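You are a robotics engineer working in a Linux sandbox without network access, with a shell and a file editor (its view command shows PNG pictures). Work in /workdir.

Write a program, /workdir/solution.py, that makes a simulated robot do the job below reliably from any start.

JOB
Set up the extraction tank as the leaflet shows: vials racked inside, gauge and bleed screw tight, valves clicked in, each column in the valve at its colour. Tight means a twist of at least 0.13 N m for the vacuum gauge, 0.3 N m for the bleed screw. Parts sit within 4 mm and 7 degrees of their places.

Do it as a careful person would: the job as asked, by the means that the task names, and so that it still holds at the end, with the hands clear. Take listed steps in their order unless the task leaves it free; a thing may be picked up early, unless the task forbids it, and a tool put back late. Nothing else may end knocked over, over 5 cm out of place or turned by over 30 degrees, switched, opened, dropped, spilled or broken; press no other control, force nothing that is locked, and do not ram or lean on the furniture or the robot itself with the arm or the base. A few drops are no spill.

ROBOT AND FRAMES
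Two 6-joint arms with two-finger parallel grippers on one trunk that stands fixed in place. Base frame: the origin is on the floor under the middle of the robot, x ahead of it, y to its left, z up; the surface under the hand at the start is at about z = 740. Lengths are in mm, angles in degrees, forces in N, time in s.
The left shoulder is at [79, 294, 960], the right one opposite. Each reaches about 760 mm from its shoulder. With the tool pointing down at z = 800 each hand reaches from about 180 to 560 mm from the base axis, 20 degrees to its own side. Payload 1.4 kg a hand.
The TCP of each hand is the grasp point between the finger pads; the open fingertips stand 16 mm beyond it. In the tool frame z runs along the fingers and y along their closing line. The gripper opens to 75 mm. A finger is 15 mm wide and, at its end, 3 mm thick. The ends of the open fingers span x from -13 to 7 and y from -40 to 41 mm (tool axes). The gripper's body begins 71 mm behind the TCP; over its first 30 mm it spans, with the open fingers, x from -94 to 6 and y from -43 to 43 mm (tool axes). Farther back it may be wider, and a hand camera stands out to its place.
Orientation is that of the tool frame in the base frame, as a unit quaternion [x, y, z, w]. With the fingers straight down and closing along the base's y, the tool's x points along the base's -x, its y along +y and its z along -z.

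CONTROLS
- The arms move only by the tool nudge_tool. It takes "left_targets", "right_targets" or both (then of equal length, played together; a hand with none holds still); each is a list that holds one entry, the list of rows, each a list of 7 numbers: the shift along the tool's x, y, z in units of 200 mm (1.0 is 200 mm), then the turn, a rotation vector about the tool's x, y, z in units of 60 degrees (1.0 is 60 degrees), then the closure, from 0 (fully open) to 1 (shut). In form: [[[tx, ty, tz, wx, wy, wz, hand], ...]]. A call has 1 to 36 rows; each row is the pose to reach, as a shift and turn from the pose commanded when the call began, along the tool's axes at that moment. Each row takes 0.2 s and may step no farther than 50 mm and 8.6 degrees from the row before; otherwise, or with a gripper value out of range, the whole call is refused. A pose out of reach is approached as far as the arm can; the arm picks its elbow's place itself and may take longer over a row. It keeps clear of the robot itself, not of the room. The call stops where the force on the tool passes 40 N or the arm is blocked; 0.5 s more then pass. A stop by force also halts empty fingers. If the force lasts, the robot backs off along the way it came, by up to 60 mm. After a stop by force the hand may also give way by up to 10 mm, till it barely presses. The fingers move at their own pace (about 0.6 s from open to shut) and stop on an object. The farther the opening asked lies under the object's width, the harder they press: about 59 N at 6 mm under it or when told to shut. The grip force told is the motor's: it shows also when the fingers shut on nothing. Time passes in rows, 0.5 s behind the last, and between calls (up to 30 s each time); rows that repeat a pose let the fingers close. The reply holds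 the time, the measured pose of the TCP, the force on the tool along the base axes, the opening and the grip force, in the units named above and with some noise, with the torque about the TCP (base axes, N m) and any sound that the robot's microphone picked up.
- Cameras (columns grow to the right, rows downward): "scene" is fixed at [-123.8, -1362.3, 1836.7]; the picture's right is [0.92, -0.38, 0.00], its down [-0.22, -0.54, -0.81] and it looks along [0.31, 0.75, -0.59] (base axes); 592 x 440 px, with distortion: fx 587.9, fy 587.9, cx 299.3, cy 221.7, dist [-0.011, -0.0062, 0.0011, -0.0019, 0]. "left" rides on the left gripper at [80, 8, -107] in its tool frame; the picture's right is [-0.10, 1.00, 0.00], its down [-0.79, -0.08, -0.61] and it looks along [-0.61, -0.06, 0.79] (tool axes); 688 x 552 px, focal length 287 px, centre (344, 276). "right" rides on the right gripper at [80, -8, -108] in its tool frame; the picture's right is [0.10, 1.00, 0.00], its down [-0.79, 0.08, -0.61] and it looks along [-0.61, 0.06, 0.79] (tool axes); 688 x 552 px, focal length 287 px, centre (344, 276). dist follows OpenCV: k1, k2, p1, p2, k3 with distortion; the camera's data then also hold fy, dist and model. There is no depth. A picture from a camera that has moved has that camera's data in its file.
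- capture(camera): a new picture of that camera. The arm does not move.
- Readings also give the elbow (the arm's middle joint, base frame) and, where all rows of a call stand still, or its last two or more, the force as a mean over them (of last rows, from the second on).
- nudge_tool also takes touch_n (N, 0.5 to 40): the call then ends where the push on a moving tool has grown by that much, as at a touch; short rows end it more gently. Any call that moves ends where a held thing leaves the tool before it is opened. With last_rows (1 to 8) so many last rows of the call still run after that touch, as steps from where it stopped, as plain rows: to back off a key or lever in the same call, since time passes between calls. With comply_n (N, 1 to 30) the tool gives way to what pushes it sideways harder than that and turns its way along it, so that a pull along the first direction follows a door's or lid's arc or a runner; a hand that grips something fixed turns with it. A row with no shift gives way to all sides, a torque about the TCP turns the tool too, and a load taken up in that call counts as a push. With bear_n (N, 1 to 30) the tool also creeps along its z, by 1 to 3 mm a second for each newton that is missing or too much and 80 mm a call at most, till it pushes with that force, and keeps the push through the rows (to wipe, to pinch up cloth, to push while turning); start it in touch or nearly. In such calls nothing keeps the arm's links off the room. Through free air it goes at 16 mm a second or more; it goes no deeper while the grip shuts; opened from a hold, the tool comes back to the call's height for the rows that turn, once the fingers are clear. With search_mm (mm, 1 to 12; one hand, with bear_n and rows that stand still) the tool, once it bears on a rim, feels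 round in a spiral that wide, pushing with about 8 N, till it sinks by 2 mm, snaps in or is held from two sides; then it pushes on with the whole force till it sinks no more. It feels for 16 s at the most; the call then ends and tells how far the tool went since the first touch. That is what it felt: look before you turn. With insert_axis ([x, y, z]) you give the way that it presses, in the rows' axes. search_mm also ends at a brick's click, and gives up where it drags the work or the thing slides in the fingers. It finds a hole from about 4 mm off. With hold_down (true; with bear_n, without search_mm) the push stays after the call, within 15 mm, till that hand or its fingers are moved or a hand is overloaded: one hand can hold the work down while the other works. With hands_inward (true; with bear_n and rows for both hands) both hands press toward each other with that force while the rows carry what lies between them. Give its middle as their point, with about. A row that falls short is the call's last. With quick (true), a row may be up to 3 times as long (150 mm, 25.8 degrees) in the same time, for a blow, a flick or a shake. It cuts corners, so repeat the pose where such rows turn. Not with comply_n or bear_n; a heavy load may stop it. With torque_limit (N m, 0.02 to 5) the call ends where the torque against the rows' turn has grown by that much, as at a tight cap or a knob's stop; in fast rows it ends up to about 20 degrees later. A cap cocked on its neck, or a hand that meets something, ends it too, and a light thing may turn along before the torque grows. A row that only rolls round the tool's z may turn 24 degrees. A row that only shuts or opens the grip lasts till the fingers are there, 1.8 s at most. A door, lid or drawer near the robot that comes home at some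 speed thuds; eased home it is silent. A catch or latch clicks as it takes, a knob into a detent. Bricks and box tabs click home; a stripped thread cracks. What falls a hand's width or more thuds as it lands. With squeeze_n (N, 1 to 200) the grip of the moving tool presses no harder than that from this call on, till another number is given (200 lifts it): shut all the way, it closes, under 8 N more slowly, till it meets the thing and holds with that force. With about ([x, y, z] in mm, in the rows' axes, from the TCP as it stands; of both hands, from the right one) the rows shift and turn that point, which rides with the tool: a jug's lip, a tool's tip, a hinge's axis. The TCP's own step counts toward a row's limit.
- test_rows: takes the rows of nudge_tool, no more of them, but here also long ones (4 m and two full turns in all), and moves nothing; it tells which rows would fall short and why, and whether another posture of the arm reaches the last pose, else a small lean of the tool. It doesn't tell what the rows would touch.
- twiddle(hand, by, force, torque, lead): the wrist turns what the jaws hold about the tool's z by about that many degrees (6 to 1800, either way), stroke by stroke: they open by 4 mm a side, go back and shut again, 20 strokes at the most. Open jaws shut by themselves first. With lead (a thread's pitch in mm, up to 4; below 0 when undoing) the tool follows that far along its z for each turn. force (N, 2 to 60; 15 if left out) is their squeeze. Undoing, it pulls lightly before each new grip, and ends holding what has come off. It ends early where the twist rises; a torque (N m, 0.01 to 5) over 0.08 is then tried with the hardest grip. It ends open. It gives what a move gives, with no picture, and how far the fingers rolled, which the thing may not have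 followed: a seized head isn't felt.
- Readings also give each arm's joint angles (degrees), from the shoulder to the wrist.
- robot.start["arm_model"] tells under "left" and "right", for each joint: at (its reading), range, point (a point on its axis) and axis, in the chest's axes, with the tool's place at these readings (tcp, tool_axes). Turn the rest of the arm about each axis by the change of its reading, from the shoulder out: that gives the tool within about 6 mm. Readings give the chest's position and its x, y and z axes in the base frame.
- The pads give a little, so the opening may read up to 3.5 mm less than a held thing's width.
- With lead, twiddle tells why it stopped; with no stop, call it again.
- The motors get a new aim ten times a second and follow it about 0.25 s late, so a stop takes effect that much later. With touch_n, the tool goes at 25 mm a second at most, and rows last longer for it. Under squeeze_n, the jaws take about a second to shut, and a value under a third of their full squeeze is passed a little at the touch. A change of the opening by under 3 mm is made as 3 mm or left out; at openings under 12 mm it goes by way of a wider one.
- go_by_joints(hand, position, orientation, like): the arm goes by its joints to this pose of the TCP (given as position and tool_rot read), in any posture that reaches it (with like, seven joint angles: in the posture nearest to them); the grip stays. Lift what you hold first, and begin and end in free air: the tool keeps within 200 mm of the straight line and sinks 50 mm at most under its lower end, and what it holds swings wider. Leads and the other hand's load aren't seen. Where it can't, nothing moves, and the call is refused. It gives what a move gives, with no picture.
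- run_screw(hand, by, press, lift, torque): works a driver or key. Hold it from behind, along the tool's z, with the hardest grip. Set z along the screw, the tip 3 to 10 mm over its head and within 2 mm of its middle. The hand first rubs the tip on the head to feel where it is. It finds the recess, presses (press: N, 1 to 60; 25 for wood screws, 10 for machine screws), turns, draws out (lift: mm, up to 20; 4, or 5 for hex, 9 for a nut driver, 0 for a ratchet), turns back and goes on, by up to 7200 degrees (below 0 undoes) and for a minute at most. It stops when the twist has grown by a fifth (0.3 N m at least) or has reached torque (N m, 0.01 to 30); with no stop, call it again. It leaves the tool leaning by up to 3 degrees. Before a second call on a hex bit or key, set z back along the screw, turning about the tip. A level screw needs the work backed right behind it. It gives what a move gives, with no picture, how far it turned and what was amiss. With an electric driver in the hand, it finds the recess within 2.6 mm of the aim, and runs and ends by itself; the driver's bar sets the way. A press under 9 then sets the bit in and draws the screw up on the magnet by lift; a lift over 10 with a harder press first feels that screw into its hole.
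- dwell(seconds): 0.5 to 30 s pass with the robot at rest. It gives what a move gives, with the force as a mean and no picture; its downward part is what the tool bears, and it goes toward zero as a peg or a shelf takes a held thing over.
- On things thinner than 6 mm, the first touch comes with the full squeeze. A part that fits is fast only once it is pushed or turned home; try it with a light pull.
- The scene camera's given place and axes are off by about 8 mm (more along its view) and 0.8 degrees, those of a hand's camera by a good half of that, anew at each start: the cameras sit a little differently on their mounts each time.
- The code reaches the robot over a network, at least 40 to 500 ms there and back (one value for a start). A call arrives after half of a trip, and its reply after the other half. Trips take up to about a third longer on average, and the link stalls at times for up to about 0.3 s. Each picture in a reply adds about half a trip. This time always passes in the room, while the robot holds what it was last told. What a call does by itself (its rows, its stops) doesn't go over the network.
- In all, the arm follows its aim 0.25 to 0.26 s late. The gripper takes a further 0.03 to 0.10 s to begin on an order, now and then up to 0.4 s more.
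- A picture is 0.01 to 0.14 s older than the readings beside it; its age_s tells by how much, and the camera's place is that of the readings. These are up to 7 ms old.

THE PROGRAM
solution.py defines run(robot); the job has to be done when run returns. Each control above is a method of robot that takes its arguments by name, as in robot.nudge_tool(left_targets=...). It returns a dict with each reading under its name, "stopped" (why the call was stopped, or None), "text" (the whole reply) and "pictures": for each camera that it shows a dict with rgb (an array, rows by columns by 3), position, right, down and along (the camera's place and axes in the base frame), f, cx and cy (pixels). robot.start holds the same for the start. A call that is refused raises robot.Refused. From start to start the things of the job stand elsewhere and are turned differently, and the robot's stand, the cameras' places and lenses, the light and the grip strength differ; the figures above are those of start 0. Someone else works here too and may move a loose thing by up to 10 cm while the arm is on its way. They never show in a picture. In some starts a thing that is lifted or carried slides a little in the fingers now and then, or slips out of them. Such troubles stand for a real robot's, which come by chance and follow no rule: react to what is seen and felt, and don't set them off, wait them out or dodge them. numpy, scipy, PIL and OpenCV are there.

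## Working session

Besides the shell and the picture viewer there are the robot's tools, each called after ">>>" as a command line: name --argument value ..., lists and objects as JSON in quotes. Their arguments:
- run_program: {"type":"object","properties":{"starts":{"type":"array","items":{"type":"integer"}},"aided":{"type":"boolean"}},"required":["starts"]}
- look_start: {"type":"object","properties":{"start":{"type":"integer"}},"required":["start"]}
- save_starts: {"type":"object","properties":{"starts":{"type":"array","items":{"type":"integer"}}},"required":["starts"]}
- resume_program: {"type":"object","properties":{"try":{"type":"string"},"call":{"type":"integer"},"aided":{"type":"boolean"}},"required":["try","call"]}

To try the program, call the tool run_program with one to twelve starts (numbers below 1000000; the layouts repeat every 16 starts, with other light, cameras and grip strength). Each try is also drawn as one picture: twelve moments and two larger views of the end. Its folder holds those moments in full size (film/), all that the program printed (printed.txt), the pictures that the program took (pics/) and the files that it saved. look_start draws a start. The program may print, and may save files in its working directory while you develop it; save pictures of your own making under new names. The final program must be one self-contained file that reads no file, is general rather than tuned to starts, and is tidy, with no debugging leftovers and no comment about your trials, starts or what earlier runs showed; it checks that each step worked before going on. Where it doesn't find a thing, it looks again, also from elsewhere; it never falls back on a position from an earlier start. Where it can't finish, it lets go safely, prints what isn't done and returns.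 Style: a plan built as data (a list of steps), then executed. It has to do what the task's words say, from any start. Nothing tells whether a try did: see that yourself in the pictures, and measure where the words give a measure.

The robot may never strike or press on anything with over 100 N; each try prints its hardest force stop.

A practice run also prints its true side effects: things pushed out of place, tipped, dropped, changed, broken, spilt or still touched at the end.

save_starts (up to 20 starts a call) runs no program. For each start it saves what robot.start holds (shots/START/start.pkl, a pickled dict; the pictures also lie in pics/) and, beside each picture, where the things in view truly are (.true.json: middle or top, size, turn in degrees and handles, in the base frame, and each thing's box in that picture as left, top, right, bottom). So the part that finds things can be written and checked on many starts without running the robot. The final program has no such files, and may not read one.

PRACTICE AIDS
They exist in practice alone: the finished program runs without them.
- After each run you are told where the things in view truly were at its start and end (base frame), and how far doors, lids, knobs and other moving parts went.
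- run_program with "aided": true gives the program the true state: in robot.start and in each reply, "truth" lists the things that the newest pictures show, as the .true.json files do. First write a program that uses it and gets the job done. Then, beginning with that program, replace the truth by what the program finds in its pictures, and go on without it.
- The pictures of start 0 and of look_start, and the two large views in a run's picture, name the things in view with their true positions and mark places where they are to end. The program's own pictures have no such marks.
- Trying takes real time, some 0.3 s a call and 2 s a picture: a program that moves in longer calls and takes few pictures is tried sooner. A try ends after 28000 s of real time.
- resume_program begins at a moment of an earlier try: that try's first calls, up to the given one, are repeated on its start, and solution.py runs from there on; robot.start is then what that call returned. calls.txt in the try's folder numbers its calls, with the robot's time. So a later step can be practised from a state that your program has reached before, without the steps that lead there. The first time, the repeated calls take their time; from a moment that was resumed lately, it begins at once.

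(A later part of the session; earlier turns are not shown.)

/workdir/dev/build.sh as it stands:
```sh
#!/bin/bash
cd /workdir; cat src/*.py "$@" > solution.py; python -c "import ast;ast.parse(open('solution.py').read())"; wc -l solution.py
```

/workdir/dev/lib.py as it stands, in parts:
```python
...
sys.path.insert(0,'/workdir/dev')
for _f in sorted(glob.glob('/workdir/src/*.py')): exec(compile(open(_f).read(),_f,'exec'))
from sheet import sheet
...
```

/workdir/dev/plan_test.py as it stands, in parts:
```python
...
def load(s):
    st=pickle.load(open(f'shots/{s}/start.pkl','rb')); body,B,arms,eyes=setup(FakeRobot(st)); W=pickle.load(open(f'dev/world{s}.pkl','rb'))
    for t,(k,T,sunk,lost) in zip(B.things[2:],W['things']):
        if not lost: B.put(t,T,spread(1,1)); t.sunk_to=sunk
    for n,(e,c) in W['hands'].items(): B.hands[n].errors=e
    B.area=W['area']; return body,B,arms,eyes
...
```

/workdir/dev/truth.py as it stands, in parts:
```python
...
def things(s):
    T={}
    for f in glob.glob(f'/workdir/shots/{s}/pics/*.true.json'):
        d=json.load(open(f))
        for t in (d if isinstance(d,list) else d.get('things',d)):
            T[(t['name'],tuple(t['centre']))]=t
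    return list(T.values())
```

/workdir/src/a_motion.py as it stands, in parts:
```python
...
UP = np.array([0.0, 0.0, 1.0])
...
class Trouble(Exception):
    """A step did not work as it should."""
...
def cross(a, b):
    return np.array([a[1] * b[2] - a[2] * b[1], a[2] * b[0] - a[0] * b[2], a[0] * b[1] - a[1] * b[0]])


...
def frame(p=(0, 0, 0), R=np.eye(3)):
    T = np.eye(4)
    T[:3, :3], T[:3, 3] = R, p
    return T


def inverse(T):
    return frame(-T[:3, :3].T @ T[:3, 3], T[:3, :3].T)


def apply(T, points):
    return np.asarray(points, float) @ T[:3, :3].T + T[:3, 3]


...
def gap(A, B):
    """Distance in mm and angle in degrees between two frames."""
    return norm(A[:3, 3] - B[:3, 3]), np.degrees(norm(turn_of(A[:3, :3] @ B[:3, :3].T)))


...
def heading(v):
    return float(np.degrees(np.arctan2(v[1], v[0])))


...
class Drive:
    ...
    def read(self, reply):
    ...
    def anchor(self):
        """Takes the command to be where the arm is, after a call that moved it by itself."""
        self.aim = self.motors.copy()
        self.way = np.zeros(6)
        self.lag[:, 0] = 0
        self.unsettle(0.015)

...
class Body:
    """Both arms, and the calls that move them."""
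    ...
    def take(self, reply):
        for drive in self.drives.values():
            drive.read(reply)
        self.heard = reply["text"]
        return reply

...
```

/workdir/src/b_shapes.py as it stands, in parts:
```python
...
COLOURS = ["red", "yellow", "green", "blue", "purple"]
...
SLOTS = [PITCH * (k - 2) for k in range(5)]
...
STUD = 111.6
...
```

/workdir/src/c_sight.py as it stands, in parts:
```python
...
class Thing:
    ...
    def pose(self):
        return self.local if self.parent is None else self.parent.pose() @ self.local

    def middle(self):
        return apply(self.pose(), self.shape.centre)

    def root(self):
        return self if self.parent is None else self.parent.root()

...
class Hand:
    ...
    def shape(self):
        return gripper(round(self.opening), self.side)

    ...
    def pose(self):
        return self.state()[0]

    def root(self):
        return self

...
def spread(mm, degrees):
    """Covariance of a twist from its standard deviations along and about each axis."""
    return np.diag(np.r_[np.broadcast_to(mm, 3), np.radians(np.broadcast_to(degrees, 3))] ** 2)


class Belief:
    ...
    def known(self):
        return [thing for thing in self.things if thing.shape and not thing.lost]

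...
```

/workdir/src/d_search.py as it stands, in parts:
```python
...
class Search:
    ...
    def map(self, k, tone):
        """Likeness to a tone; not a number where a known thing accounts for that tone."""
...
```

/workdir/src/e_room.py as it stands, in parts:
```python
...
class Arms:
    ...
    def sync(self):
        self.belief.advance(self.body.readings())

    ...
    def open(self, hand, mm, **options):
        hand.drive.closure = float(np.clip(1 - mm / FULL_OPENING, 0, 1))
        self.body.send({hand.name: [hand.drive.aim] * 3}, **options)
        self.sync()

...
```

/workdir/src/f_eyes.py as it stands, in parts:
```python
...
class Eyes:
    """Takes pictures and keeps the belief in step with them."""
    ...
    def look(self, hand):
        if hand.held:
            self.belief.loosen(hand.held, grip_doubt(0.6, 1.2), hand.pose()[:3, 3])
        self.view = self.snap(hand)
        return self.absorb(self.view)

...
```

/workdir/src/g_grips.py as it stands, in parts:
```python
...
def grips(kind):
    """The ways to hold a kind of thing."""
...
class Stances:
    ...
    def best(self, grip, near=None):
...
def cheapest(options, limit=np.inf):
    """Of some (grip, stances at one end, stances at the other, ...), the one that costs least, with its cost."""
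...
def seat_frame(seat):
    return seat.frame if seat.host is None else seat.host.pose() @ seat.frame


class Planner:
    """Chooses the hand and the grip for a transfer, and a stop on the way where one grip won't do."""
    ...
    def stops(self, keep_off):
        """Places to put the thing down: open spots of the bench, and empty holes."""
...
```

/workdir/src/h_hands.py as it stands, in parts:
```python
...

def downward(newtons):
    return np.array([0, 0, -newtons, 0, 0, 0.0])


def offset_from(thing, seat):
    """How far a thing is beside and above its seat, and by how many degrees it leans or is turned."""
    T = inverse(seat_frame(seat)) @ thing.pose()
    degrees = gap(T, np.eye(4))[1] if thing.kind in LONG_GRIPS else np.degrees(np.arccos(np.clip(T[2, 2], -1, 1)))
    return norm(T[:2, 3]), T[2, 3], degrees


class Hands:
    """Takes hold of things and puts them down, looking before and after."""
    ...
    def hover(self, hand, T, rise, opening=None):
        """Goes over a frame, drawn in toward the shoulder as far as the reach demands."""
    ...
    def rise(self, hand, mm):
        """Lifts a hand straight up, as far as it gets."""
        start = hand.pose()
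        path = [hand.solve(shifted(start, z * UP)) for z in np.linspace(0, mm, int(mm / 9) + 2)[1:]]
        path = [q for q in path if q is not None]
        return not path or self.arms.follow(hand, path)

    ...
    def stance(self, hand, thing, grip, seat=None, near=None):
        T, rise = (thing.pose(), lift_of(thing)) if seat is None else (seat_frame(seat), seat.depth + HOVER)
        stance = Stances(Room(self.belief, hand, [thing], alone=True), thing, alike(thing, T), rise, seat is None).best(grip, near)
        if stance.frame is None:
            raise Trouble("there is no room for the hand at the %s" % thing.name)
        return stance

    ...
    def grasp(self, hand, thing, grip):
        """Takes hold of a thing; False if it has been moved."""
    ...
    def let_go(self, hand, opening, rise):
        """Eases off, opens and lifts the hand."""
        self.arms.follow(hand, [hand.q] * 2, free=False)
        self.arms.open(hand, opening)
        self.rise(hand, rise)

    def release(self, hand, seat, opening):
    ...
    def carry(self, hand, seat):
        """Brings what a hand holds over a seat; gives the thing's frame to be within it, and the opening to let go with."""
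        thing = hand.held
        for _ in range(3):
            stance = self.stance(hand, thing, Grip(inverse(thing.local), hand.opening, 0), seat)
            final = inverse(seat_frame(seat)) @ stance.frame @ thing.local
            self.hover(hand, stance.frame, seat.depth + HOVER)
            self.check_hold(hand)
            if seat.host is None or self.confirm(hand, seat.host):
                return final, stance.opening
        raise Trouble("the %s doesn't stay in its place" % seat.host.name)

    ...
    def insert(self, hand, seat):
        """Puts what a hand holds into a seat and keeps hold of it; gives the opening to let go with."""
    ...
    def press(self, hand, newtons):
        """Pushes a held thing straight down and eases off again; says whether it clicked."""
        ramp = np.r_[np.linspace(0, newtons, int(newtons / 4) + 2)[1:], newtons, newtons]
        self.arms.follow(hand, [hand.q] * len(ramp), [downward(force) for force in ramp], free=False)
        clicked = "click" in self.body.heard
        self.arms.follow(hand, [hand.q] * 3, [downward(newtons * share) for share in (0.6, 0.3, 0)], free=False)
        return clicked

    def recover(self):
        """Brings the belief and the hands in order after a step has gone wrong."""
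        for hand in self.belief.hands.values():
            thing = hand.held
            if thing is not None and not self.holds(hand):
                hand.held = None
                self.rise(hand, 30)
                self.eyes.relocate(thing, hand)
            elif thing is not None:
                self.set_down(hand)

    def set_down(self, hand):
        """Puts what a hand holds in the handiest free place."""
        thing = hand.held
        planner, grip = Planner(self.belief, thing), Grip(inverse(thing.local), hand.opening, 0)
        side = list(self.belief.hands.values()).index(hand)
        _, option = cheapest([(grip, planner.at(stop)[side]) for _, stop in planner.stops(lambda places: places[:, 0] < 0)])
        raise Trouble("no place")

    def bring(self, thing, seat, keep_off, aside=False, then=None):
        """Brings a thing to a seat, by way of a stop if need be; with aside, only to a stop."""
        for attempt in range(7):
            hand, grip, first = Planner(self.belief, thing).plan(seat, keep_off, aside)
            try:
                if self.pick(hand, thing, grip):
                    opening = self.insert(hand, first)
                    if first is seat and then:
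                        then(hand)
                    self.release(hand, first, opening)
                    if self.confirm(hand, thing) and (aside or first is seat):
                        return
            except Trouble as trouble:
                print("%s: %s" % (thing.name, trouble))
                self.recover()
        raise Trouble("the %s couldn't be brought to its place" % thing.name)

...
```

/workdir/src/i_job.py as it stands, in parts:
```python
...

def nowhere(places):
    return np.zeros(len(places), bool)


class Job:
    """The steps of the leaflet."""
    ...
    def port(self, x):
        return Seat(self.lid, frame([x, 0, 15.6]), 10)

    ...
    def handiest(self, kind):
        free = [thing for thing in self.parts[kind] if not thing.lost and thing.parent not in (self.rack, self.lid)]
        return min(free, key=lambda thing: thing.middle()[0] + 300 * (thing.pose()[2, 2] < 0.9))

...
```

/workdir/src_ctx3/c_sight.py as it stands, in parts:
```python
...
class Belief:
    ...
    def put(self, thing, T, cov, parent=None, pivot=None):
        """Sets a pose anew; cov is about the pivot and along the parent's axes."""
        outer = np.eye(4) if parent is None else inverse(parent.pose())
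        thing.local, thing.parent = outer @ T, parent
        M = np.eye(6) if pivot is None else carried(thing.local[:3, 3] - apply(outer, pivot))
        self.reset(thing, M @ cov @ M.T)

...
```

```bash
cd /workdir; export OPENBLAS_NUM_THREADS=1; python - <<'E'
p='/workdir/src/h_hands.py'; s=open(p).read()
s=s.replace('''            self.hover(hand, stance.frame, seat.depth + HOVER)
''','''            rim = -np.inf if seat.host is None else apply(seat.host.root().pose(), seat.host.root().shape.extremes)[:, 2].max()
            self.hover(hand, stance.frame, max(seat.depth, rim - seat_frame(seat)[2, 3] - 3) + HOVER)
''')
s=s.replace('''    def recover(self):''','''    def regrasp(self, thing, choices):
        """Takes hold of a seated thing with the best of some grips; gives the hand and the opening to let go with."""
        for _ in range(3):
            _, option = cheapest([(grip, stances) for stances in Planner(self.belief, thing).source for grip in choices])
            if option is None:
                raise Trouble("no hand gets at the %s" % thing.name)
            grip, stances = option
            if self.grasp(stances.hand, thing, grip):
                return stances.hand, stances.best(grip).opening
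        raise Trouble("the %s doesn't stay in its place" % thing.name)

    def recover(self):''')
a=s.index('        planner, grip = Planner(self.belief, thing), Grip'); b=s.index('    def bring(')
s=s[:a]+'''        planner, grip = Planner(self.belief, thing), Grip(inverse(thing.local), hand.opening, 0)
        side = list(self.belief.hands.values()).index(hand)
        self.rise(hand, 30)
        rated = [(extra + planner.at(stop)[side].best(grip).cost, stop) for extra, stop in planner.stops(nowhere)]
        stop = min(rated, key=lambda pair: pair[0])[1]
        self.release(hand, stop, self.insert(hand, stop))

'''+s[b:]
s=s.replace('''def downward(''','''def nowhere(places):
    return np.zeros(len(places), bool)


def downward(''')
open(p,'w').write(s)
p='/workdir/src/i_job.py'; s=open(p).read()
s=s.replace('''def nowhere(places):
    return np.zeros(len(places), bool)


''','')
s+='''
    def screw_on(self, kind, x, torque):
        thing, seat = self.parts[kind][0], Seat(self.lid, frame([x, 0, 26]), 11)
        self.hands.bring(thing, seat, nowhere)
        self.tighten(thing, seat, torque)

    def tighten(self, thing, seat, torque):
        hand, opening = self.hands.regrasp(thing, [grip for grip in grips(thing.kind) if grip.frame[2, 2] < -0.999])
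        hand.held = None
        for _ in range(3):
            self.body.take(self.body.robot.twiddle(hand=hand.name, by=720, force=15, torque=torque, lead=2))
            hand.drive.anchor()
            self.arms.sync()
            if "twist" in self.body.heard:
                break
        self.belief.put(thing, seat_frame(seat), spread([1, 1, 4], 2), seat.host)
        self.hands.let_go(hand, opening, 45)
        self.eyes.look(hand)

    def click_valve(self, x):
        valve, seat = self.handiest("valve"), self.port(x)
        self.hands.bring(valve, seat, nowhere)
        hand, opening = self.hands.regrasp(valve, [grip for grip in grips("valve") if -0.51 < grip.frame[0, 2] * -1 < 0.01 and grip.frame[2, 2] < -0.8])
        for newtons in (10, 20, 30):
            if self.hands.press(hand, newtons):
                break
        self.hands.release(hand, seat, opening)
        self.eyes.look(hand)

    def set_column(self, colour, x):
        self.hands.bring(self.parts[colour][0], Seat(self.lid, frame([x, 0, 37.6]), 10), nowhere,
                         then=lambda hand: self.hands.press(hand, 6))


PLAN = [
    ("survey",),
    ("draw_tank", 470),
    ("set_rack",),
    ("draw_tank", 400),
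    *[("rack_vial", x) for x in SLOTS],
    ("set_lid",),
    ("screw_on", "gauge", -STUD, 0.2),
    ("screw_on", "screw", STUD, 0.45),
    *[("click_valve", x) for x in SLOTS],
    *[("set_column", colour, x) for colour, x in zip(COLOURS, SLOTS)],
]
'''
open(p,'w').write(s)
E
cat > dev/head.py <<'E'

# ======== development only
import pickle, time, sys, traceback, re
np.set_printoptions(precision=1,suppress=True,linewidth=190)
LOG=open('log.txt','w'); REC=[None]; LOOKS=[]
def say(*a): print('%4d %5.0f'%(len(REC[0].calls),REC[0].clock) if REC[0] else '',*a,file=LOG,flush=True)
class Recorder:
    """keeps every call and reply, so that a run can be replayed offline"""
    def __init__(s,robot): s.r=robot; s.start=robot.start; s.Refused=robot.Refused; s.calls=[]; s.npic=0; s.clock=0; REC[0]=s
    def __getattr__(s,name):
        def call(**k):
            try: r=getattr(s.r,name)(**k)
            except s.r.Refused as e: s.calls.append((name,k,str(e))); say('REFUSED',name,e); raise
            small=r
            if r.get('pictures'): small={**r,'pictures':{n:{**p,'rgb':cv2.imencode('.png',np.asarray(p['rgb']))[1]} for n,p in r['pictures'].items()}}
            s.calls.append((name,k,small)); s.npic+=name=='capture'; s.clock=r.get('clock',s.clock)
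            if name!='capture':
                t=' | '.join(l for l in r['text'].split('\n') if l.strip() and not re.match(r'(clock|left|right|chest)[ _:]',l))
                if t or r['stopped']: say('     <%s>'%name,r['stopped'] or '',t[:400])
            return r
        return call
    def save(s):
        pickle.dump((dict(s.start),s.calls),open('calls.pkl','wb')); pickle.dump(LOOKS,open('looks.pkl','wb'))
def dump(belief):
    return dict(things=[(t.kind,None if t.local is None else t.pose(),t.sunk_to,t.lost) for t in belief.things if t.shape],area=belief.area,
                hands={n:(h.errors,h.camera.local) for n,h in belief.hands.items()})
def which(robot):
    S={0:-123.8,1:343.5,2:180.3,3:-171.7,4:141.2,5:171.1,6:-85.6,7:166.2,8:221.7,9:230.7,10:51.,11:19.2,12:-40.2,13:57.6,14:71.9,15:260.1}
    return min(S,key=lambda k:abs(S[k]-robot.start['pictures']['scene']['position'][0]))
def trace(cls,name,after=None,before=None):
    if not hasattr(cls,name): return
    f=getattr(cls,name)
    def g(self,*a,**k):
        b=before(self,*a,**k) if before else None
        r=f(self,*a,**k)
        if after:
            t=after(self,r,b,*a,**k)
            if t: say(*t)
        return r
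    setattr(cls,name,g)
def rel(t,seat):
    T=inverse(seat_frame(seat))@t.pose(); return T[:3,3], 'lean %.1f'%offset_from(t,seat)[2]
def posed(T): return '(%d %d %d y%.0f p%.0f)'%(*T[:3,3],heading(T[:3,1])-90,np.degrees(np.arctan2(T[:3,2]@cross(T[:3,1],UP),-T[2,2])))
def alpha(g): return np.degrees(np.arctan2(g.frame[0,2],-g.frame[2,2]))
def _look(s,r,b,hand,*a,**k):
    LOOKS.append(dict(call=len(REC[0].calls),eye=hand.camera.pose(),things=[(t.kind,t.pose(),r.get(t)) for t in s.belief.known()]))
    o=['  look',hand.name[0],' '.join('%s%.2f'%(t.kind[:3],v) for t,v in r.items() if v<.6 or t is hand.held)]
    if hand.held and b is not None: o+=['shift',apply(hand.held.local,[0,0,0])-b[:3,3],'%.1fdeg'%gap(hand.held.local,b)[1]]
    return o
trace(Eyes,'look',_look,lambda s,hand,*a,**k:hand.held and hand.held.local)
trace(Eyes,'relocate',lambda s,r,b,t,h,*a,**k:['  RELOCATED',t.kind,b,'->',t.middle(),'axis',t.pose()[:3,2]],lambda s,t,h,*a,**k:(say('  relocate',t.kind),t.middle())[1])
trace(Planner,'plan',lambda s,r,b,seat,*a,**k:[' plan',s.thing.kind,s.thing.middle(),'axis',s.thing.pose()[:3,2],r[0].name,'a%.0f w%.0f'%(alpha(r[1]),r[1].width),apply(r[1].frame,PADS),'cost %.1f'%getattr(s,'cost',0),'' if r[2] is seat else 'STOP %s'%seat_frame(r[2])[:3,3],'%.1fs'%(time.process_time()-b)],lambda *a,**k:time.process_time())
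trace(Hands,'straddle',lambda s,r,b,h,t,g,*a,**k:['  straddle',posed(r.frame),'err',(h.pose()-r.frame)[:3,3],'open %.0f'%r.opening] if r else ['  MOVED',t.kind])
trace(Hands,'grasp',lambda s,r,b,h,t,g,*a,**k:r and ['  grasp %.1f/%.1f %.0fN'%(h.opening,g.width,h.drive.grip_force)])
trace(Hands,'carry',lambda s,r,b,h,seat,*a,**k:['  carry',posed(h.pose()),'open %.1f'%h.opening,*rel(h.held,seat)])
trace(Hands,'lower',lambda s,r,b,h,g,*a,**k:['   lower',b,'->',(h.pose()-g)[:3,3],'F',h.drive.force],lambda s,h,g,*a,**k:(h.pose()-g)[:3,3])
for _n in('peck','feel'): trace(Hands,_n,lambda s,r,b,h,seat,*a,_n=_n,**k:['  '+_n,r,*rel(h.held,seat)])
trace(Hands,'press',lambda s,r,b,h,n,*a,**k:['  press',n,r,h.pose()[:3,3]-b,posed(h.pose())],lambda s,h,*a,**k:h.pose()[:3,3])
trace(Hands,'bring',lambda s,r,b,t,seat,*a,**k:[' brought',t.kind,*rel(t,seat)])
trace(Hands,'draw',lambda s,r,b,t,g,*a,**k:[' drawn',b,'->',t.pose()[:3,3],'goal',g[:3,3],'yaw %.1f'%heading(t.pose()[:3,0])],lambda s,t,*a,**k:t.pose()[:3,3])
def execute(robot,plan):
    robot=Recorder(robot); job=Job(robot); failed=0
    try:
        for step in plan:
            say('STEP',step)
            try: getattr(job,step[0])(*step[1:])
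            except Trouble as e:
                say('FAILED',e); print('FAILED',step,e); failed+=1
                if step[0] in('survey','set_rack','set_lid') or failed>3: break
                job.hands.recover()
            if step[0]=='survey': pickle.dump(dump(job.belief),open('survey.pkl','wb')); say('lost',[t.kind for t in job.belief.things if t.lost])
            robot.save()
        for t in job.belief.known():
            if t.parent is not None: say('final',t.kind,t.local[:3,3],t.local[:3,2]*57)
    except Exception: say(traceback.format_exc()); print(traceback.format_exc()[-300:])
    finally: robot.save(); print('clock %.0f pics %d cpu %.0f'%(robot.clock,robot.npic,time.process_time()))
_print=print
def print(*a,**k):
    if 'file' not in k: say('PRINT',*a)
    _print(*a,**k)
E
cat > dev/exp9.py <<'E'
def run(robot):
    k=which(robot); S=[p for p in PLAN if p[0]=='screw_on']; V=[p for p in PLAN if p[0]=='click_valve']; C=[p for p in PLAN if p[0]=='set_column']
    execute(robot,{8:PLAN[:1]+S+V[:2]+C[:2],3:PLAN[:1]+S+V[:2]+C[:2],2:PLAN[:1]+V[:3]+C[:3],13:PLAN[:1]+V[:3]+C[:3]}.get(k,PLAN[:10]))
E
dev/build.sh dev/head.py dev/exp9.py
```

```text
2182 solution.py
```

```bash
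cd /workdir; export OPENBLAS_NUM_THREADS=1; cat > dev/dry.py <<'E'
"""dry run of the plan on a saved world: ideal arms, no pictures"""
import sys,pickle,glob,os
src=''.join(open(f).read() for f in sorted(glob.glob('/workdir/src/*.py')))
open('/tmp/all.py','w').write(src); os.chdir('/tmp'); exec(compile(src,'/tmp/all.py','exec'))
WIDTH=[0]
def follow(self,paths,wrenches=None,free=True,**o):
    for n,p in paths.items():
        d=self.drives[n]; d.q=d.aim=d.motors=np.array(p[-1]); d.opening=WIDTH[0] if d.closure>=1 else 75*(1-d.closure)
        assert d.q.shape==(6,)
    self.heard='click twist'; return True
Body.follow=follow
Body.send=lambda s,aims,**o:follow(s,aims)
Body.take=lambda s,r:r
Eyes.look=lambda s,h,*a,**k:{}
_g=Hands.grasp
def grasp(s,h,t,g,*a,**k): WIDTH[0]=g.width; return _g(s,h,t,g,*a,**k)
Hands.grasp=grasp
_d=Hands.draw
def draw(s,*a,**k): WIDTH[0]=7; return _d(s,*a,**k)
Hands.draw=draw
def survey(self):
    B=self.belief; W=pickle.load(open(f'/workdir/dev/world{S}.pkl','rb'))
    for t,(k,T,sunk,lost) in zip(B.things[2:],W['things']):
        if not lost: B.put(t,T,spread(1,1)); t.sunk_to=sunk
    for n,(e,c) in W['hands'].items(): B.hands[n].errors=e
    B.area=W['area']
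Eyes.survey=survey
exec(compile(open('/workdir/dev/head.py').read(),'/workdir/dev/head.py','exec'))
class Fake:
    Refused=KeyError
    def __init__(s,st): s.start=st
    def __getattr__(s,n): return lambda **k:dict(text='',stopped=None)
for S in map(int,sys.argv[1:]):
    LOG=open(f'/tmp/dry{S}.txt','w'); _print('==',S,flush=True); execute(Fake(pickle.load(open(f'/workdir/shots/{S}/start.pkl','rb'))),PLAN)
E
(timeout 550 python dev/dry.py 0 4 9 > /tmp/d1.txt 2>&1 &) ; timeout 550 python dev/dry.py 14 1 15 2>&1 | cut -c1-200; sleep 5; cat /tmp/d1.txt | cut -c1-200; grep -h "plan\|drawn\|FAIL" /tmp/dry14.txt | cut -c11-170
```

```text
== 14
clock 0 pics 0 cpu 67
== 1
clock 0 pics 0 cpu 130
== 15
FAILED ('set_rack',) no hand can bring the rack to its place
clock 0 pics 0 cpu 133
== 0
clock 0 pics 0 cpu 50
== 4
clock 0 pics 0 cpu 117
== 9
  plan rack [ 391.6 -182.2  774.5] axis [-0.  0.  1.] right a0 w28 [ 0.  0. 48.] cost 0.6  0.0s
  plan lid [ 487.4 -171.2  758.7] axis [0. 0. 1.] right a0 w30 [-2.  0. 25.] cost 0.6  0.0s
  plan valve [548.9 -58.  745.7] axis [ 0.9 -0.3 -0. ] right a90 w32 [-4.9  0.8 16.1] cost 11.4 STOP [ 649.4 -372.6  747.2] 7.8s
  drawn [ 646.8 -167.6  740.9] -> [ 509.  -172.7  740.9] goal [ 509.  -172.6  740.9] yaw -90.0
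  plan rack [ 332.5 -182.5  774.5] axis [0. 0. 1.] right a12 w28 [ 0.  0. 48.] cost 7.0  0.2s
  plan lid [ 409.9 -171.5  758.7] axis [0. 0. 1.] right a0 w30 [-2.  0. 25.] cost 0.6  0.0s
  drawn [ 509.  -172.7  740.9] -> [ 436.  -172.8  740.9] goal [ 436.  -172.7  740.9] yaw -90.0
  plan vial [ 339.  -367.4  778.2] axis [-0.  0.  1.] right a15 w15 [ 0.  0. 59.] cost 0.4  0.9s
  plan vial [ 386.6 -367.3  777.8] axis [-0.  0.  1.] right a15 w15 [ 0.  0. 59.] cost 0.1  0.8s
  plan vial [ 434.5 -368.2  778. ] axis [ 0. -0.  1.] right a15 w15 [ 0.  0. 59.] cost 0.1  0.8s
  plan vial [ 482.2 -369.4  777.8] axis [0. 0. 1.] right a15 w15 [ 0.  0. 59.] cost 0.2  0.8s
  plan vial [ 530.4 -370.5  777.6] axis [0. 0. 1.] right a15 w15 [ 0.  0. 59.] cost 0.4  0.8s
  plan lid [ 337.5 -171.7  758.7] axis [0. 0. 1.] right a0 w30 [-2.  0. 25.] cost 0.6  0.0s
  plan gauge [ 412.4 -478.1  756.5] axis [-0.  0.  1.] right a15 w40 [ 0.  0. 25.] cost 0.1  0.4s
  plan screw [ 497.7 -453.6  752.6] axis [-0. -0.  1.] right a15 w26 [ 0.   0.  20.5] cost 0.0  0.4s
  plan valve [604.4  26.3 760.2] axis [-0.  0.  1.] right a45 w14 [ 0.   0.  25.5] cost 2.2  0.9s
  plan valve [339.5  37.7 746. ] axis [-0.1 -1.  -0. ] left a90 w14 [-4.5  0.  27.5] cost 4.7  2.4s
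  plan valve [385.3  48.7 745.8] axis [-0.7  0.7  0. ] right a82 w14 [-4.2  0.  28.1] cost 10.8  2.2s
  plan valve [510.8 -13.2 745.2] axis [-1. -0.  0.] left a-75 w14 [ 4.9  0.  24.7] cost 13.8 STOP [349.4  12.7 747.2] 15.6s
  plan valve [338.   24.2 747.2] axis [-0.7  0.7  0. ] right a55 w14 [-2.5  0.  29.7] cost 4.6  1.1s
  plan valve [ 638.  -384.   747.2] axis [-0.7 -0.7  0. ] right a-45 w14 [ 4.6  0.  27.3] cost 8.2 STOP [363.8  91.3 745.1] 11.1s
  plan valve [363.9  91.1 761.2] axis [-0.  0.  1.] right a15 w14 [ 0.   0.  25.5] cost 0.7  0.6s
  plan red [521.1 115.8 774.7] axis [-0. -0.  1.] left a30 w15 [ 0.  0. 60.] cost 1.9  1.3s
  plan yellow [363.8 171.1 774.6] axis [-0. -0.  1.] right a55 w15 [ 0.  0. 32.] cost 2.0  1.3s
  plan green [594.4 144.2 774.2] axis [-0. -0.  1.] right a55 w15 [ 0.  0. 60.] cost 3.0  1.7s
  plan blue [469.2 162.6 774.9] axis [-0. -0.  1.] right a55 w15 [ 0.  0. 32.] cost 2.5  1.4s
  plan purple [460.6  91.5 780.7] axis [-0.  0.  1.] right a55 w15 [ 0.  0. 32.] cost 2.2  1.4s
```

```bash
cd /workdir; cat /tmp/d1.txt | tail -3; grep -h "plan\|drawn\|FAIL" /tmp/dry15.txt /tmp/dry9.txt | cut -c11-170; pkill -f dry.py
```

```text
== 4
clock 0 pics 0 cpu 117
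== 9
  plan rack [360.  -68.7 774.6] axis [0. 0. 1.] right a0 w28 [ 0.  0. 48.] cost 0.4  0.0s
  plan lid [496.9 -92.6 758.7] axis [0. 0. 1.] right a0 w30 [ 2.  0. 25.] cost 0.5  0.0s
  drawn [621.3 -75.9 741. ] -> [521.  -76.1 741. ] goal [521.  -75.9 741. ] yaw 90.0
 FAILED no hand can bring the rack to its place
 PRINT FAILED ('set_rack',) no hand can bring the rack to its place
  plan rack [307.6 -54.7 774.5] axis [0. 0. 1.] right a0 w28 [ 0.  0. 48.] cost 0.3  0.0s
  plan lid [435.7 -41.1 758.8] axis [0. 0. 1.] right a0 w30 [-2.  0. 25.] cost 0.4  0.0s
  drawn [594.4 -30.6 741.1] -> [470.1 -35.7 741.1] goal [470.  -35.6 741.1] yaw -90.0
  plan rack [292.  -54.9 774.5] axis [0. 0. 1.] right a12 w28 [ 0.  0. 48.] cost 6.9  0.1s
  plan lid [371.  -41.2 758.8] axis [0. 0. 1.] left a0 w30 [ 2.  0. 25.] cost 0.3  0.0s
  drawn [470.1 -35.7 741.1] -> [400.1 -50.8 741.1] goal [400.  -50.7 741.1] yaw -90.0
  plan vial [ 317.2 -221.5  777.9] axis [ 0. -0.  1.] right a15 w15 [ 0.  0. 59.] cost 0.3  1.0s
  plan vial [ 365.5 -223.1  778. ] axis [0. 0. 1.] right a15 w15 [ 0.  0. 59.] cost 0.2  0.9s
  plan vial [ 413.8 -224.3  777.7] axis [0. 0. 1.] right a15 w15 [ 0.  0. 59.] cost 0.3  0.9s
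  plan vial [ 461.8 -225.4  777.6] axis [0. 0. 1.] right a15 w15 [ 0.  0. 59.] cost 0.3  0.9s
  plan vial [ 509.7 -226.6  777.4] axis [0. 0. 1.] right a15 w15 [ 0.  0. 59.] cost 0.3  0.9s
  plan lid [301.  -41.2 758.8] axis [ 0. -0.  1.] right a0 w30 [-2.  0. 25.] cost 0.4  0.0s
  plan gauge [ 425.9 -342.1  756.2] axis [-0.  0.  1.] right a15 w40 [ 0.  0. 25.] cost 0.1  0.4s
  plan screw [ 543.6 -345.2  752.7] axis [-0.  0.  1.] right a15 w26 [ 0.   0.  20.5] cost 0.1  0.4s
  plan valve [268.8 166.  746.4] axis [0.2 1.  0. ] left a75 w14 [-3.8  0.  28.6] cost 8.3  3.5s
  plan valve [351.1 118.1 746.1] axis [ 0.9 -0.4 -0. ] left a82 w14 [-4.2  0.  28.1] cost 12.2  3.9s
  plan valve [435.5 283.3 745.6] axis [ 1.  -0.2 -0. ] left a90 w14 [-4.5  0.  27.5] cost 8.9  1.4s
```

>>> run_program --starts '[0,4,14,8,3,2,13]'

```text
start 0: the program ran to its end; ended at 401 s after 246 calls; force stops 0; side effects: none; picture: runs/009_start0/film.png
truly, at the start (base frame, mm): vacuum tank middle [592.0, -125.0, 788.0], turned -94.0 degrees; vial rack middle [350.0, -142.0, 775.0], turned -93.0 degrees; tank lid middle [470.0, -125.0, 758.0], turned -93.0 degrees; collection vial middle [338.0, -340.0, 778.0], turned -90.0 degrees; extraction column middle [411.0, 189.0, 775.0], turned -176.0 degrees; collection vial middle [386.0, -340.0, 778.0], turned -90.0 degrees; extraction column middle [299.0, 201.0, 775.0], turned 143.0 degrees; collection vial middle [434.0, -340.0, 778.0], turned -90.0 degrees; extraction column middle [609.0, 93.0, 775.0], turned -32.0 degrees; collection vial middle [482.0, -339.0, 778.0], turned -90.0 degrees; extraction column middle [407.0, 228.0, 775.0], turned 77.0 degrees; collection vial middle [530.0, -339.0, 778.0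], turned -90.0 degrees; extraction column middle [392.0, 139.0, 781.0], turned -89.0 degrees; vacuum gauge middle [487.0, -488.0, 756.0], turned -168.0 degrees; bleed screw middle [508.0, -401.0, 753.0], turned 106.0 degrees; flow valve middle [279.0, -4.0, 747.0], turned 172.0 degrees
truly, at the end (base frame, mm): vacuum tank middle [419.0, -121.0, 788.0], turned -90.0 degrees; vial rack middle [417.0, -122.0, 791.0], turned -90.0 degrees; tank lid middle [419.0, -120.0, 848.0], turned -90.0 degrees; extraction column middle [411.0, 189.0, 775.0], turned -176.0 degrees; extraction column middle [609.0, 93.0, 775.0], turned -32.0 degrees; extraction column middle [407.0, 228.0, 775.0], turned 77.0 degrees; collection vial middle [417.0, -54.0, 793.0], turned -45.0 degrees; extraction column middle [392.0, 139.0, 781.0], turned -89.0 degrees; vacuum gauge middle [487.0, -488.0, 756.0], turned -168.0 degrees; bleed screw middle [508.0, -401.0, 753.0], turned 106.0 degrees; flow valve middle [279.0, -4.0, 747.0], turned 172.0 degrees; flow valve middle [367.0, 70.0, 762.0], turned -90.0 degrees; flow valve middle [331.0, 22.0, 747.0], turned 8.0 degrees; flow valve middle [463.0, 70.0, 762.0], turned -90.0 degrees; flow valve middle [511.0, 70.0, 762.0], turned -90.0 degrees; clamp ring middle [322.0, 462.0, 750.0], turned -90.0 degrees
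clock 401 pics 57 cpu 39

start 4: the program ran to its end; ended at 506 s after 251 calls; force stops 0; side effects: none; picture: runs/009_start4/film.png
truly, at the start (base frame, mm): vacuum tank middle [501.0, -217.0, 788.0], turned -92.0 degrees; vial rack middle [269.0, -230.0, 775.0], turned -79.0 degrees; tank lid middle [392.0, -220.0, 758.0], turned -90.0 degrees; collection vial middle [269.0, -412.0, 778.0], turned -90.0 degrees; extraction column middle [444.0, 127.0, 775.0], turned 11.0 degrees; collection vial middle [317.0, -412.0, 778.0], turned -90.0 degrees; extraction column middle [242.0, 107.0, 775.0], turned 107.0 degrees; collection vial middle [365.0, -412.0, 778.0], turned -90.0 degrees; extraction column middle [537.0, 115.0, 775.0], turned 146.0 degrees; collection vial middle [413.0, -412.0, 778.0], turned -90.0 degrees; extraction column middle [373.0, 126.0, 775.0], turned 168.0 degrees; collection vial middle [461.0, -412.0, 778.0], turned -90.0 degrees; extraction column middle [365.0, 42.0, 781.0], turned -90.0 degrees; vacuum gauge middle [422.0, -575.0, 756.0], turned -5.0 degrees; bleed screw middle [520.0, -520.0, 753.0], turned 134.0 degrees; flow valve middle [220.0, -25.0, 747.0], turned 43.0 degrees
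truly, at the end (base frame, mm): vacuum tank middle [412.0, -243.0, 788.0], turned -89.0 degrees; vial rack middle [410.0, -242.0, 791.0], turned -89.0 degrees; tank lid middle [411.0, -243.0, 848.0], turned -89.0 degrees; extraction column middle [444.0, 127.0, 775.0], turned 11.0 degrees; extraction column middle [242.0, 107.0, 775.0], turned 107.0 degrees; extraction column middle [537.0, 115.0, 775.0], turned 146.0 degrees; extraction column middle [373.0, 126.0, 775.0], turned 168.0 degrees; extraction column middle [365.0, 42.0, 781.0], turned -90.0 degrees; vacuum gauge middle [422.0, -575.0, 756.0], turned -5.0 degrees; bleed screw middle [520.0, -520.0, 753.0], turned 134.0 degrees; flow valve middle [220.0, -25.0, 747.0], turned 43.0 degrees; flow valve middle [408.0, 86.0, 747.0], turned -169.0 degrees; flow valve middle [365.0, -30.0, 762.0], turned -90.0 degrees; flow valve middle [396.0, -63.0, 747.0], turned -19.0 degrees; flow valve middle [461.0, -30.0, 762.0], turned -90.0 degrees; vial stand middle [364.0, -408.0, 752.0], turned -88.0 degrees
clock 506 pics 58 cpu 50

start 14: the program ran to its end; ended at 213 s after 109 calls; force stops 0; side effects: spe rack is still touched; picture: runs/009_start14/film.png
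truly, at the start (base frame, mm): vacuum tank middle [650.0, -166.0, 788.0], turned -95.0 degrees; vial rack middle [397.0, -181.0, 775.0], turned -95.0 degrees; tank lid middle [492.0, -170.0, 758.0], turned -90.0 degrees; collection vial middle [343.0, -364.0, 778.0], turned -91.0 degrees; extraction column middle [525.0, 116.0, 775.0], turned -67.0 degrees; collection vial middle [391.0, -365.0, 778.0], turned -91.0 degrees; extraction column middle [368.0, 171.0, 775.0], turned 118.0 degrees; collection vial middle [439.0, -366.0, 778.0], turned -91.0 degrees; extraction column middle [597.0, 144.0, 775.0], turned -114.0 degrees; collection vial middle [487.0, -367.0, 778.0], turned -91.0 degrees; extraction column middle [473.0, 163.0, 775.0], turned 57.0 degrees; collection vial middle [535.0, -369.0, 778.0], turned -91.0 degrees; extraction column middle [465.0, 92.0, 781.0], turned -90.0 degrees; vacuum gauge middle [417.0, -476.0, 756.0], turned 10.0 degrees; bleed screw middle [502.0, -452.0, 753.0], turned -169.0 degrees; flow valve middle [345.0, 39.0, 747.0], turned 85.0 degrees
truly, at the end (base frame, mm): vacuum tank middle [505.0, -171.0, 788.0], turned -90.0 degrees; vial rack middle [329.0, -185.0, 838.0], turned -90.0 degrees; tank lid middle [407.0, -170.0, 758.0], turned -90.0 degrees; collection vial middle [343.0, -364.0, 778.0], turned -91.0 degrees; extraction column middle [525.0, 116.0, 775.0], turned -67.0 degrees; collection vial middle [391.0, -365.0, 778.0], turned -91.0 degrees; extraction column middle [368.0, 171.0, 775.0], turned 118.0 degrees; collection vial middle [439.0, -366.0, 778.0], turned -91.0 degrees; extraction column middle [597.0, 144.0, 775.0], turned -114.0 degrees; collection vial middle [487.0, -367.0, 778.0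], turned -91.0 degrees; extraction column middle [473.0, 163.0, 775.0], turned 57.0 degrees; collection vial middle [535.0, -369.0, 778.0], turned -91.0 degrees; extraction column middle [465.0, 92.0, 781.0], turned -90.0 degrees; vacuum gauge middle [417.0, -476.0, 756.0], turned 10.0 degrees; bleed screw middle [502.0, -452.0, 753.0], turned -169.0 degrees; flow valve middle [345.0, 39.0, 747.0], turned 85.0 degrees
rack: there is no room for the hand at the rack
FAILED ('set_rack',) there is no room for the hand at the rack
clock 213 pics 27 cpu 39

start 8: the program ran to its end; ended at 1013 s after 365 calls; force stops 0; side effects: spe bleed on the floor; picture: runs/009_start8/film.png
truly, at the start (base frame, mm): vacuum tank middle [543.0, -76.0, 788.0], turned -84.0 degrees; vial rack middle [256.0, -77.0, 775.0], turned -95.0 degrees; tank lid middle [390.0, -93.0, 758.0], turned -89.0 degrees; collection vial middle [269.0, -262.0, 778.0], turned -90.0 degrees; extraction column middle [456.0, 273.0, 775.0], turned -76.0 degrees; collection vial middle [317.0, -262.0, 778.0], turned -90.0 degrees; extraction column middle [281.0, 250.0, 775.0], turned 8.0 degrees; collection vial middle [365.0, -262.0, 778.0], turned -90.0 degrees; extraction column middle [461.0, 192.0, 781.0], turned -90.0 degrees; collection vial middle [413.0, -262.0, 778.0], turned -90.0 degrees; extraction column middle [384.0, 251.0, 775.0], turned -6.0 degrees; collection vial middle [461.0, -262.0, 778.0], turned -90.0 degrees; extraction column middle [365.0, 192.0, 781.0], turned -90.0 degrees; vacuum gauge middle [410.0, -377.0, 756.0], turned -54.0 degrees; bleed screw middle [390.0, -317.0, 753.0], turned 6.0 degrees; flow valve middle [269.0, 120.0, 762.0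], turned -90.0 degrees
truly, at the end (base frame, mm): vacuum tank middle [543.0, -77.0, 788.0], turned -84.0 degrees; vial rack middle [256.0, -77.0, 775.0], turned -95.0 degrees; tank lid middle [393.0, -94.0, 758.0], turned -95.0 degrees; collection vial middle [269.0, -262.0, 778.0], turned -90.0 degrees; extraction column middle [400.0, -27.0, 819.0], turned -121.0 degrees; collection vial middle [317.0, -262.0, 778.0], turned -90.0 degrees; extraction column middle [488.0, -121.0, 749.0], turned 76.0 degrees; collection vial middle [365.0, -262.0, 778.0], turned -90.0 degrees; extraction column middle [461.0, 192.0, 781.0], turned -90.0 degrees; collection vial middle [413.0, -262.0, 778.0], turned -90.0 degrees; extraction column middle [384.0, 251.0, 775.0], turned -6.0 degrees; collection vial middle [461.0, -262.0, 778.0], turned -90.0 degrees; extraction column middle [365.0, 192.0, 781.0], turned -90.0 degrees; vacuum gauge middle [403.0, 18.0, 787.0], turned -153.0 degrees; flow valve middle [399.0, -27.0, 778.0], turned -164.0 degrees; flow valve middle [396.0, -59.0, 775.0], turned -61.0 degrees
screw: the screw is nowhere to be seen
screw: the fingers have missed the screw
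screw: the fingers have missed the screw
screw: the fingers have missed the screw
screw: the fingers have missed the screw
screw: the fingers have missed the screw
screw: the fingers have missed the screw
FAILED ('screw_on', 'screw', 111.6, 0.45) the screw couldn't be brought to its place
FAILED ('click_valve', -68.0) the fingers don't get round the valve
FAILED ('click_valve', -34.0) the fingers don't get round the valve
FAILED ('set_column', 'yellow', -34.0) no hand can bring the yellow column to its place
clock 1012 pics 87 cpu 146

start 3: the program ran to its end; ended at 995 s after 316 calls; force stops 0; side effects: none; picture: runs/009_start3/film.png
truly, at the start (base frame, mm): vacuum tank middle [468.0, -20.0, 788.0], turned -96.0 degrees; vial rack middle [195.0, 7.0, 775.0], turned 85.0 degrees; tank lid middle [329.0, -40.0, 758.0], turned -95.0 degrees; collection vial middle [219.0, -212.0, 778.0], turned -90.0 degrees; extraction column middle [367.0, 216.0, 775.0], turned 127.0 degrees; collection vial middle [267.0, -212.0, 778.0], turned -90.0 degrees; extraction column middle [203.0, 214.0, 775.0], turned -82.0 degrees; collection vial middle [315.0, -212.0, 778.0], turned -90.0 degrees; extraction column middle [513.0, 242.0, 775.0], turned -102.0 degrees; collection vial middle [363.0, -212.0, 778.0], turned -90.0 degrees; extraction column middle [263.0, 258.0, 781.0], turned -91.0 degrees; collection vial middle [411.0, -212.0, 778.0], turned -90.0 degrees; extraction column middle [308.0, 322.0, 775.0], turned 23.0 degrees; vacuum gauge middle [330.0, -280.0, 756.0], turned 176.0 degrees; bleed screw middle [499.0, -201.0, 753.0], turned -47.0 degrees; flow valve middle [219.0, 170.0, 762.0], turned -90.0 degrees
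truly, at the end (base frame, mm): vacuum tank middle [468.0, -20.0, 788.0], turned -96.0 degrees; vial rack middle [195.0, 7.0, 775.0], turned 85.0 degrees; tank lid middle [339.0, -30.0, 758.0], turned -113.0 degrees; collection vial middle [219.0, -212.0, 778.0], turned -90.0 degrees; extraction column middle [365.0, 33.0, 814.0], turned 101.0 degrees; collection vial middle [267.0, -212.0, 778.0], turned -90.0 degrees; extraction column middle [352.0, 1.0, 814.0], turned -170.0 degrees; collection vial middle [313.0, -213.0, 778.0], turned -89.0 degrees; extraction column middle [513.0, 242.0, 775.0], turned -102.0 degrees; collection vial middle [363.0, -212.0, 778.0], turned -90.0 degrees; extraction column middle [263.0, 258.0, 781.0], turned -91.0 degrees; collection vial middle [411.0, -212.0, 778.0], turned -90.0 degrees; extraction column middle [308.0, 322.0, 775.0], turned 23.0 degrees; vacuum gauge middle [383.0, 73.0, 786.0], turned 15.0 degrees; bleed screw middle [294.0, -132.0, 789.0], turned -48.0 degrees; flow valve middle [267.0, 140.0, 747.0], turned -22.0 degrees
red column: the fingers don't get round the red column
clock 995 pics 73 cpu 85

start 2: the program ran to its end; ended at 611 s after 248 calls; force stops 0; side effects: none; picture: runs/009_start2/film.png
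truly, at the start (base frame, mm): vacuum tank middle [488.0, -18.0, 788.0], turned -88.0 degrees; vial rack middle [250.0, -12.0, 775.0], turned -89.0 degrees; tank lid middle [344.0, -30.0, 758.0], turned -87.0 degrees; collection vial middle [231.0, -211.0, 778.0], turned -89.0 degrees; extraction column middle [511.0, 214.0, 775.0], turned 90.0 degrees; collection vial middle [279.0, -210.0, 778.0], turned -89.0 degrees; extraction column middle [234.0, 300.0, 775.0], turned 59.0 degrees; collection vial middle [327.0, -209.0, 778.0], turned -89.0 degrees; extraction column middle [401.0, 298.0, 775.0], turned 152.0 degrees; collection vial middle [375.0, -208.0, 778.0], turned -89.0 degrees; extraction column middle [273.0, 325.0, 775.0], turned 76.0 degrees; collection vial middle [423.0, -207.0, 778.0], turned -89.0 degrees; extraction column middle [353.0, 310.0, 775.0], turned 51.0 degrees; vacuum gauge middle [397.0, -374.0, 756.0], turned 82.0 degrees; bleed screw middle [372.0, -267.0, 753.0], turned -30.0 degrees; flow valve middle [212.0, 197.0, 747.0], turned 12.0 degrees
truly, at the end (base frame, mm): vacuum tank middle [488.0, -18.0, 788.0], turned -88.0 degrees; vial rack middle [250.0, -12.0, 775.0], turned -89.0 degrees; tank lid middle [344.0, -29.0, 758.0], turned -87.0 degrees; collection vial middle [231.0, -211.0, 778.0], turned -89.0 degrees; extraction column middle [340.0, 39.0, 814.0], turned 45.0 degrees; collection vial middle [279.0, -210.0, 778.0], turned -89.0 degrees; extraction column middle [350.0, -13.0, 775.0], turned -114.0 degrees; collection vial middle [327.0, -209.0, 778.0], turned -89.0 degrees; extraction column middle [334.0, -16.0, 802.0], turned 107.0 degrees; collection vial middle [375.0, -208.0, 778.0], turned -89.0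 degrees; extraction column middle [273.0, 325.0, 775.0], turned 76.0 degrees; collection vial middle [423.0, -207.0, 778.0], turned -89.0 degrees; extraction column middle [353.0, 310.0, 775.0], turned 51.0 degrees; vacuum gauge middle [397.0, -374.0, 756.0], turned 82.0 degrees; bleed screw middle [372.0, -267.0, 753.0], turned -30.0 degrees; flow valve middle [212.0, 197.0, 747.0], turned 12.0 degrees
FAILED ('click_valve', -34.0) no hand can bring the valve to its place
FAILED ('click_valve', 0.0) no hand can bring the valve to its place
yellow column: the yellow column is nowhere to be seen
yellow column: the fingers have missed the yellow column
yellow column: the fingers have missed the yellow column
yellow column: the fingers have missed the yellow column
yellow column: the fingers have missed the yellow column
yellow column: the fingers have missed the yellow column
yellow column: the fingers have missed the yellow column
FAILED ('set_column', 'yellow', -34.0) the yellow column couldn't be brought to its place
clock 611 pics 66 cpu 136

start 13: the program ran to its end; ended at 756 s after 375 calls; force stops 4, the hardest at 43 N; side effects: spe valve3 is still touched; picture: runs/009_start13/film.png
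truly, at the start (base frame, mm): vacuum tank middle [482.0, -157.0, 788.0], turned -94.0 degrees; vial rack middle [221.0, -184.0, 775.0], turned -84.0 degrees; tank lid middle [322.0, -158.0, 758.0], turned -90.0 degrees; collection vial middle [256.0, -363.0, 778.0], turned -89.0 degrees; extraction column middle [363.0, 92.0, 781.0], turned -90.0 degrees; collection vial middle [304.0, -362.0, 778.0], turned -89.0 degrees; extraction column middle [196.0, 138.0, 775.0], turned -106.0 degrees; collection vial middle [352.0, -361.0, 778.0], turned -89.0 degrees; extraction column middle [477.0, 99.0, 775.0], turned 122.0 degrees; collection vial middle [400.0, -360.0, 778.0], turned -89.0 degrees; extraction column middle [297.0, 157.0, 775.0], turned -11.0 degrees; collection vial middle [448.0, -359.0, 778.0], turned -89.0 degrees; extraction column middle [426.0, 178.0, 775.0], turned -169.0 degrees; vacuum gauge middle [282.0, -487.0, 756.0], turned 175.0 degrees; bleed screw middle [493.0, -453.0, 753.0], turned -94.0 degrees; flow valve middle [231.0, 51.0, 747.0], turned -173.0 degrees
truly, at the end (base frame, mm): vacuum tank middle [482.0, -157.0, 788.0], turned -94.0 degrees; vial rack middle [217.0, -186.0, 775.0], turned -82.0 degrees; tank lid middle [221.0, 13.0, 774.0], turned -62.0 degrees; collection vial middle [256.0, -363.0, 778.0], turned -89.0 degrees; extraction column middle [345.0, 147.0, 749.0], turned -139.0 degrees; collection vial middle [304.0, -362.0, 778.0], turned -89.0 degrees; extraction column middle [216.0, 183.0, 749.0], turned 9.0 degrees; collection vial middle [352.0, -361.0, 778.0], turned -89.0 degrees; extraction column middle [477.0, 99.0, 775.0], turned 122.0 degrees; collection vial middle [400.0, -360.0, 778.0],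 turned -89.0 degrees; collection vial middle [448.0, -359.0, 778.0], turned -89.0 degrees; extraction column middle [426.0, 178.0, 775.0], turned -169.0 degrees; vacuum gauge middle [282.0, -487.0, 756.0], turned 175.0 degrees; bleed screw middle [493.0, -453.0, 753.0], turned -94.0 degrees; flow valve middle [188.0, 73.0, 789.0], turned -67.0 degrees; flow valve middle [205.0, 43.0, 789.0], turned -59.0 degrees
valve: the valve doesn't go into the lid
FAILED ('click_valve', 0.0) the valve doesn't go into the strip
et_down
    self.release(hand, stop, self.insert(hand, stop))
                             ~~~~~~~~~~~^^^^^^^^^^^^
  File "solution.py", line 1866, in insert
    raise Trouble("the %s doesn't go into the %s" % (hand.held.name, seat.host.name))
<run_path>.Trouble: the valve doesn't go into the strip

clock 756 pics 75 cpu 67
```

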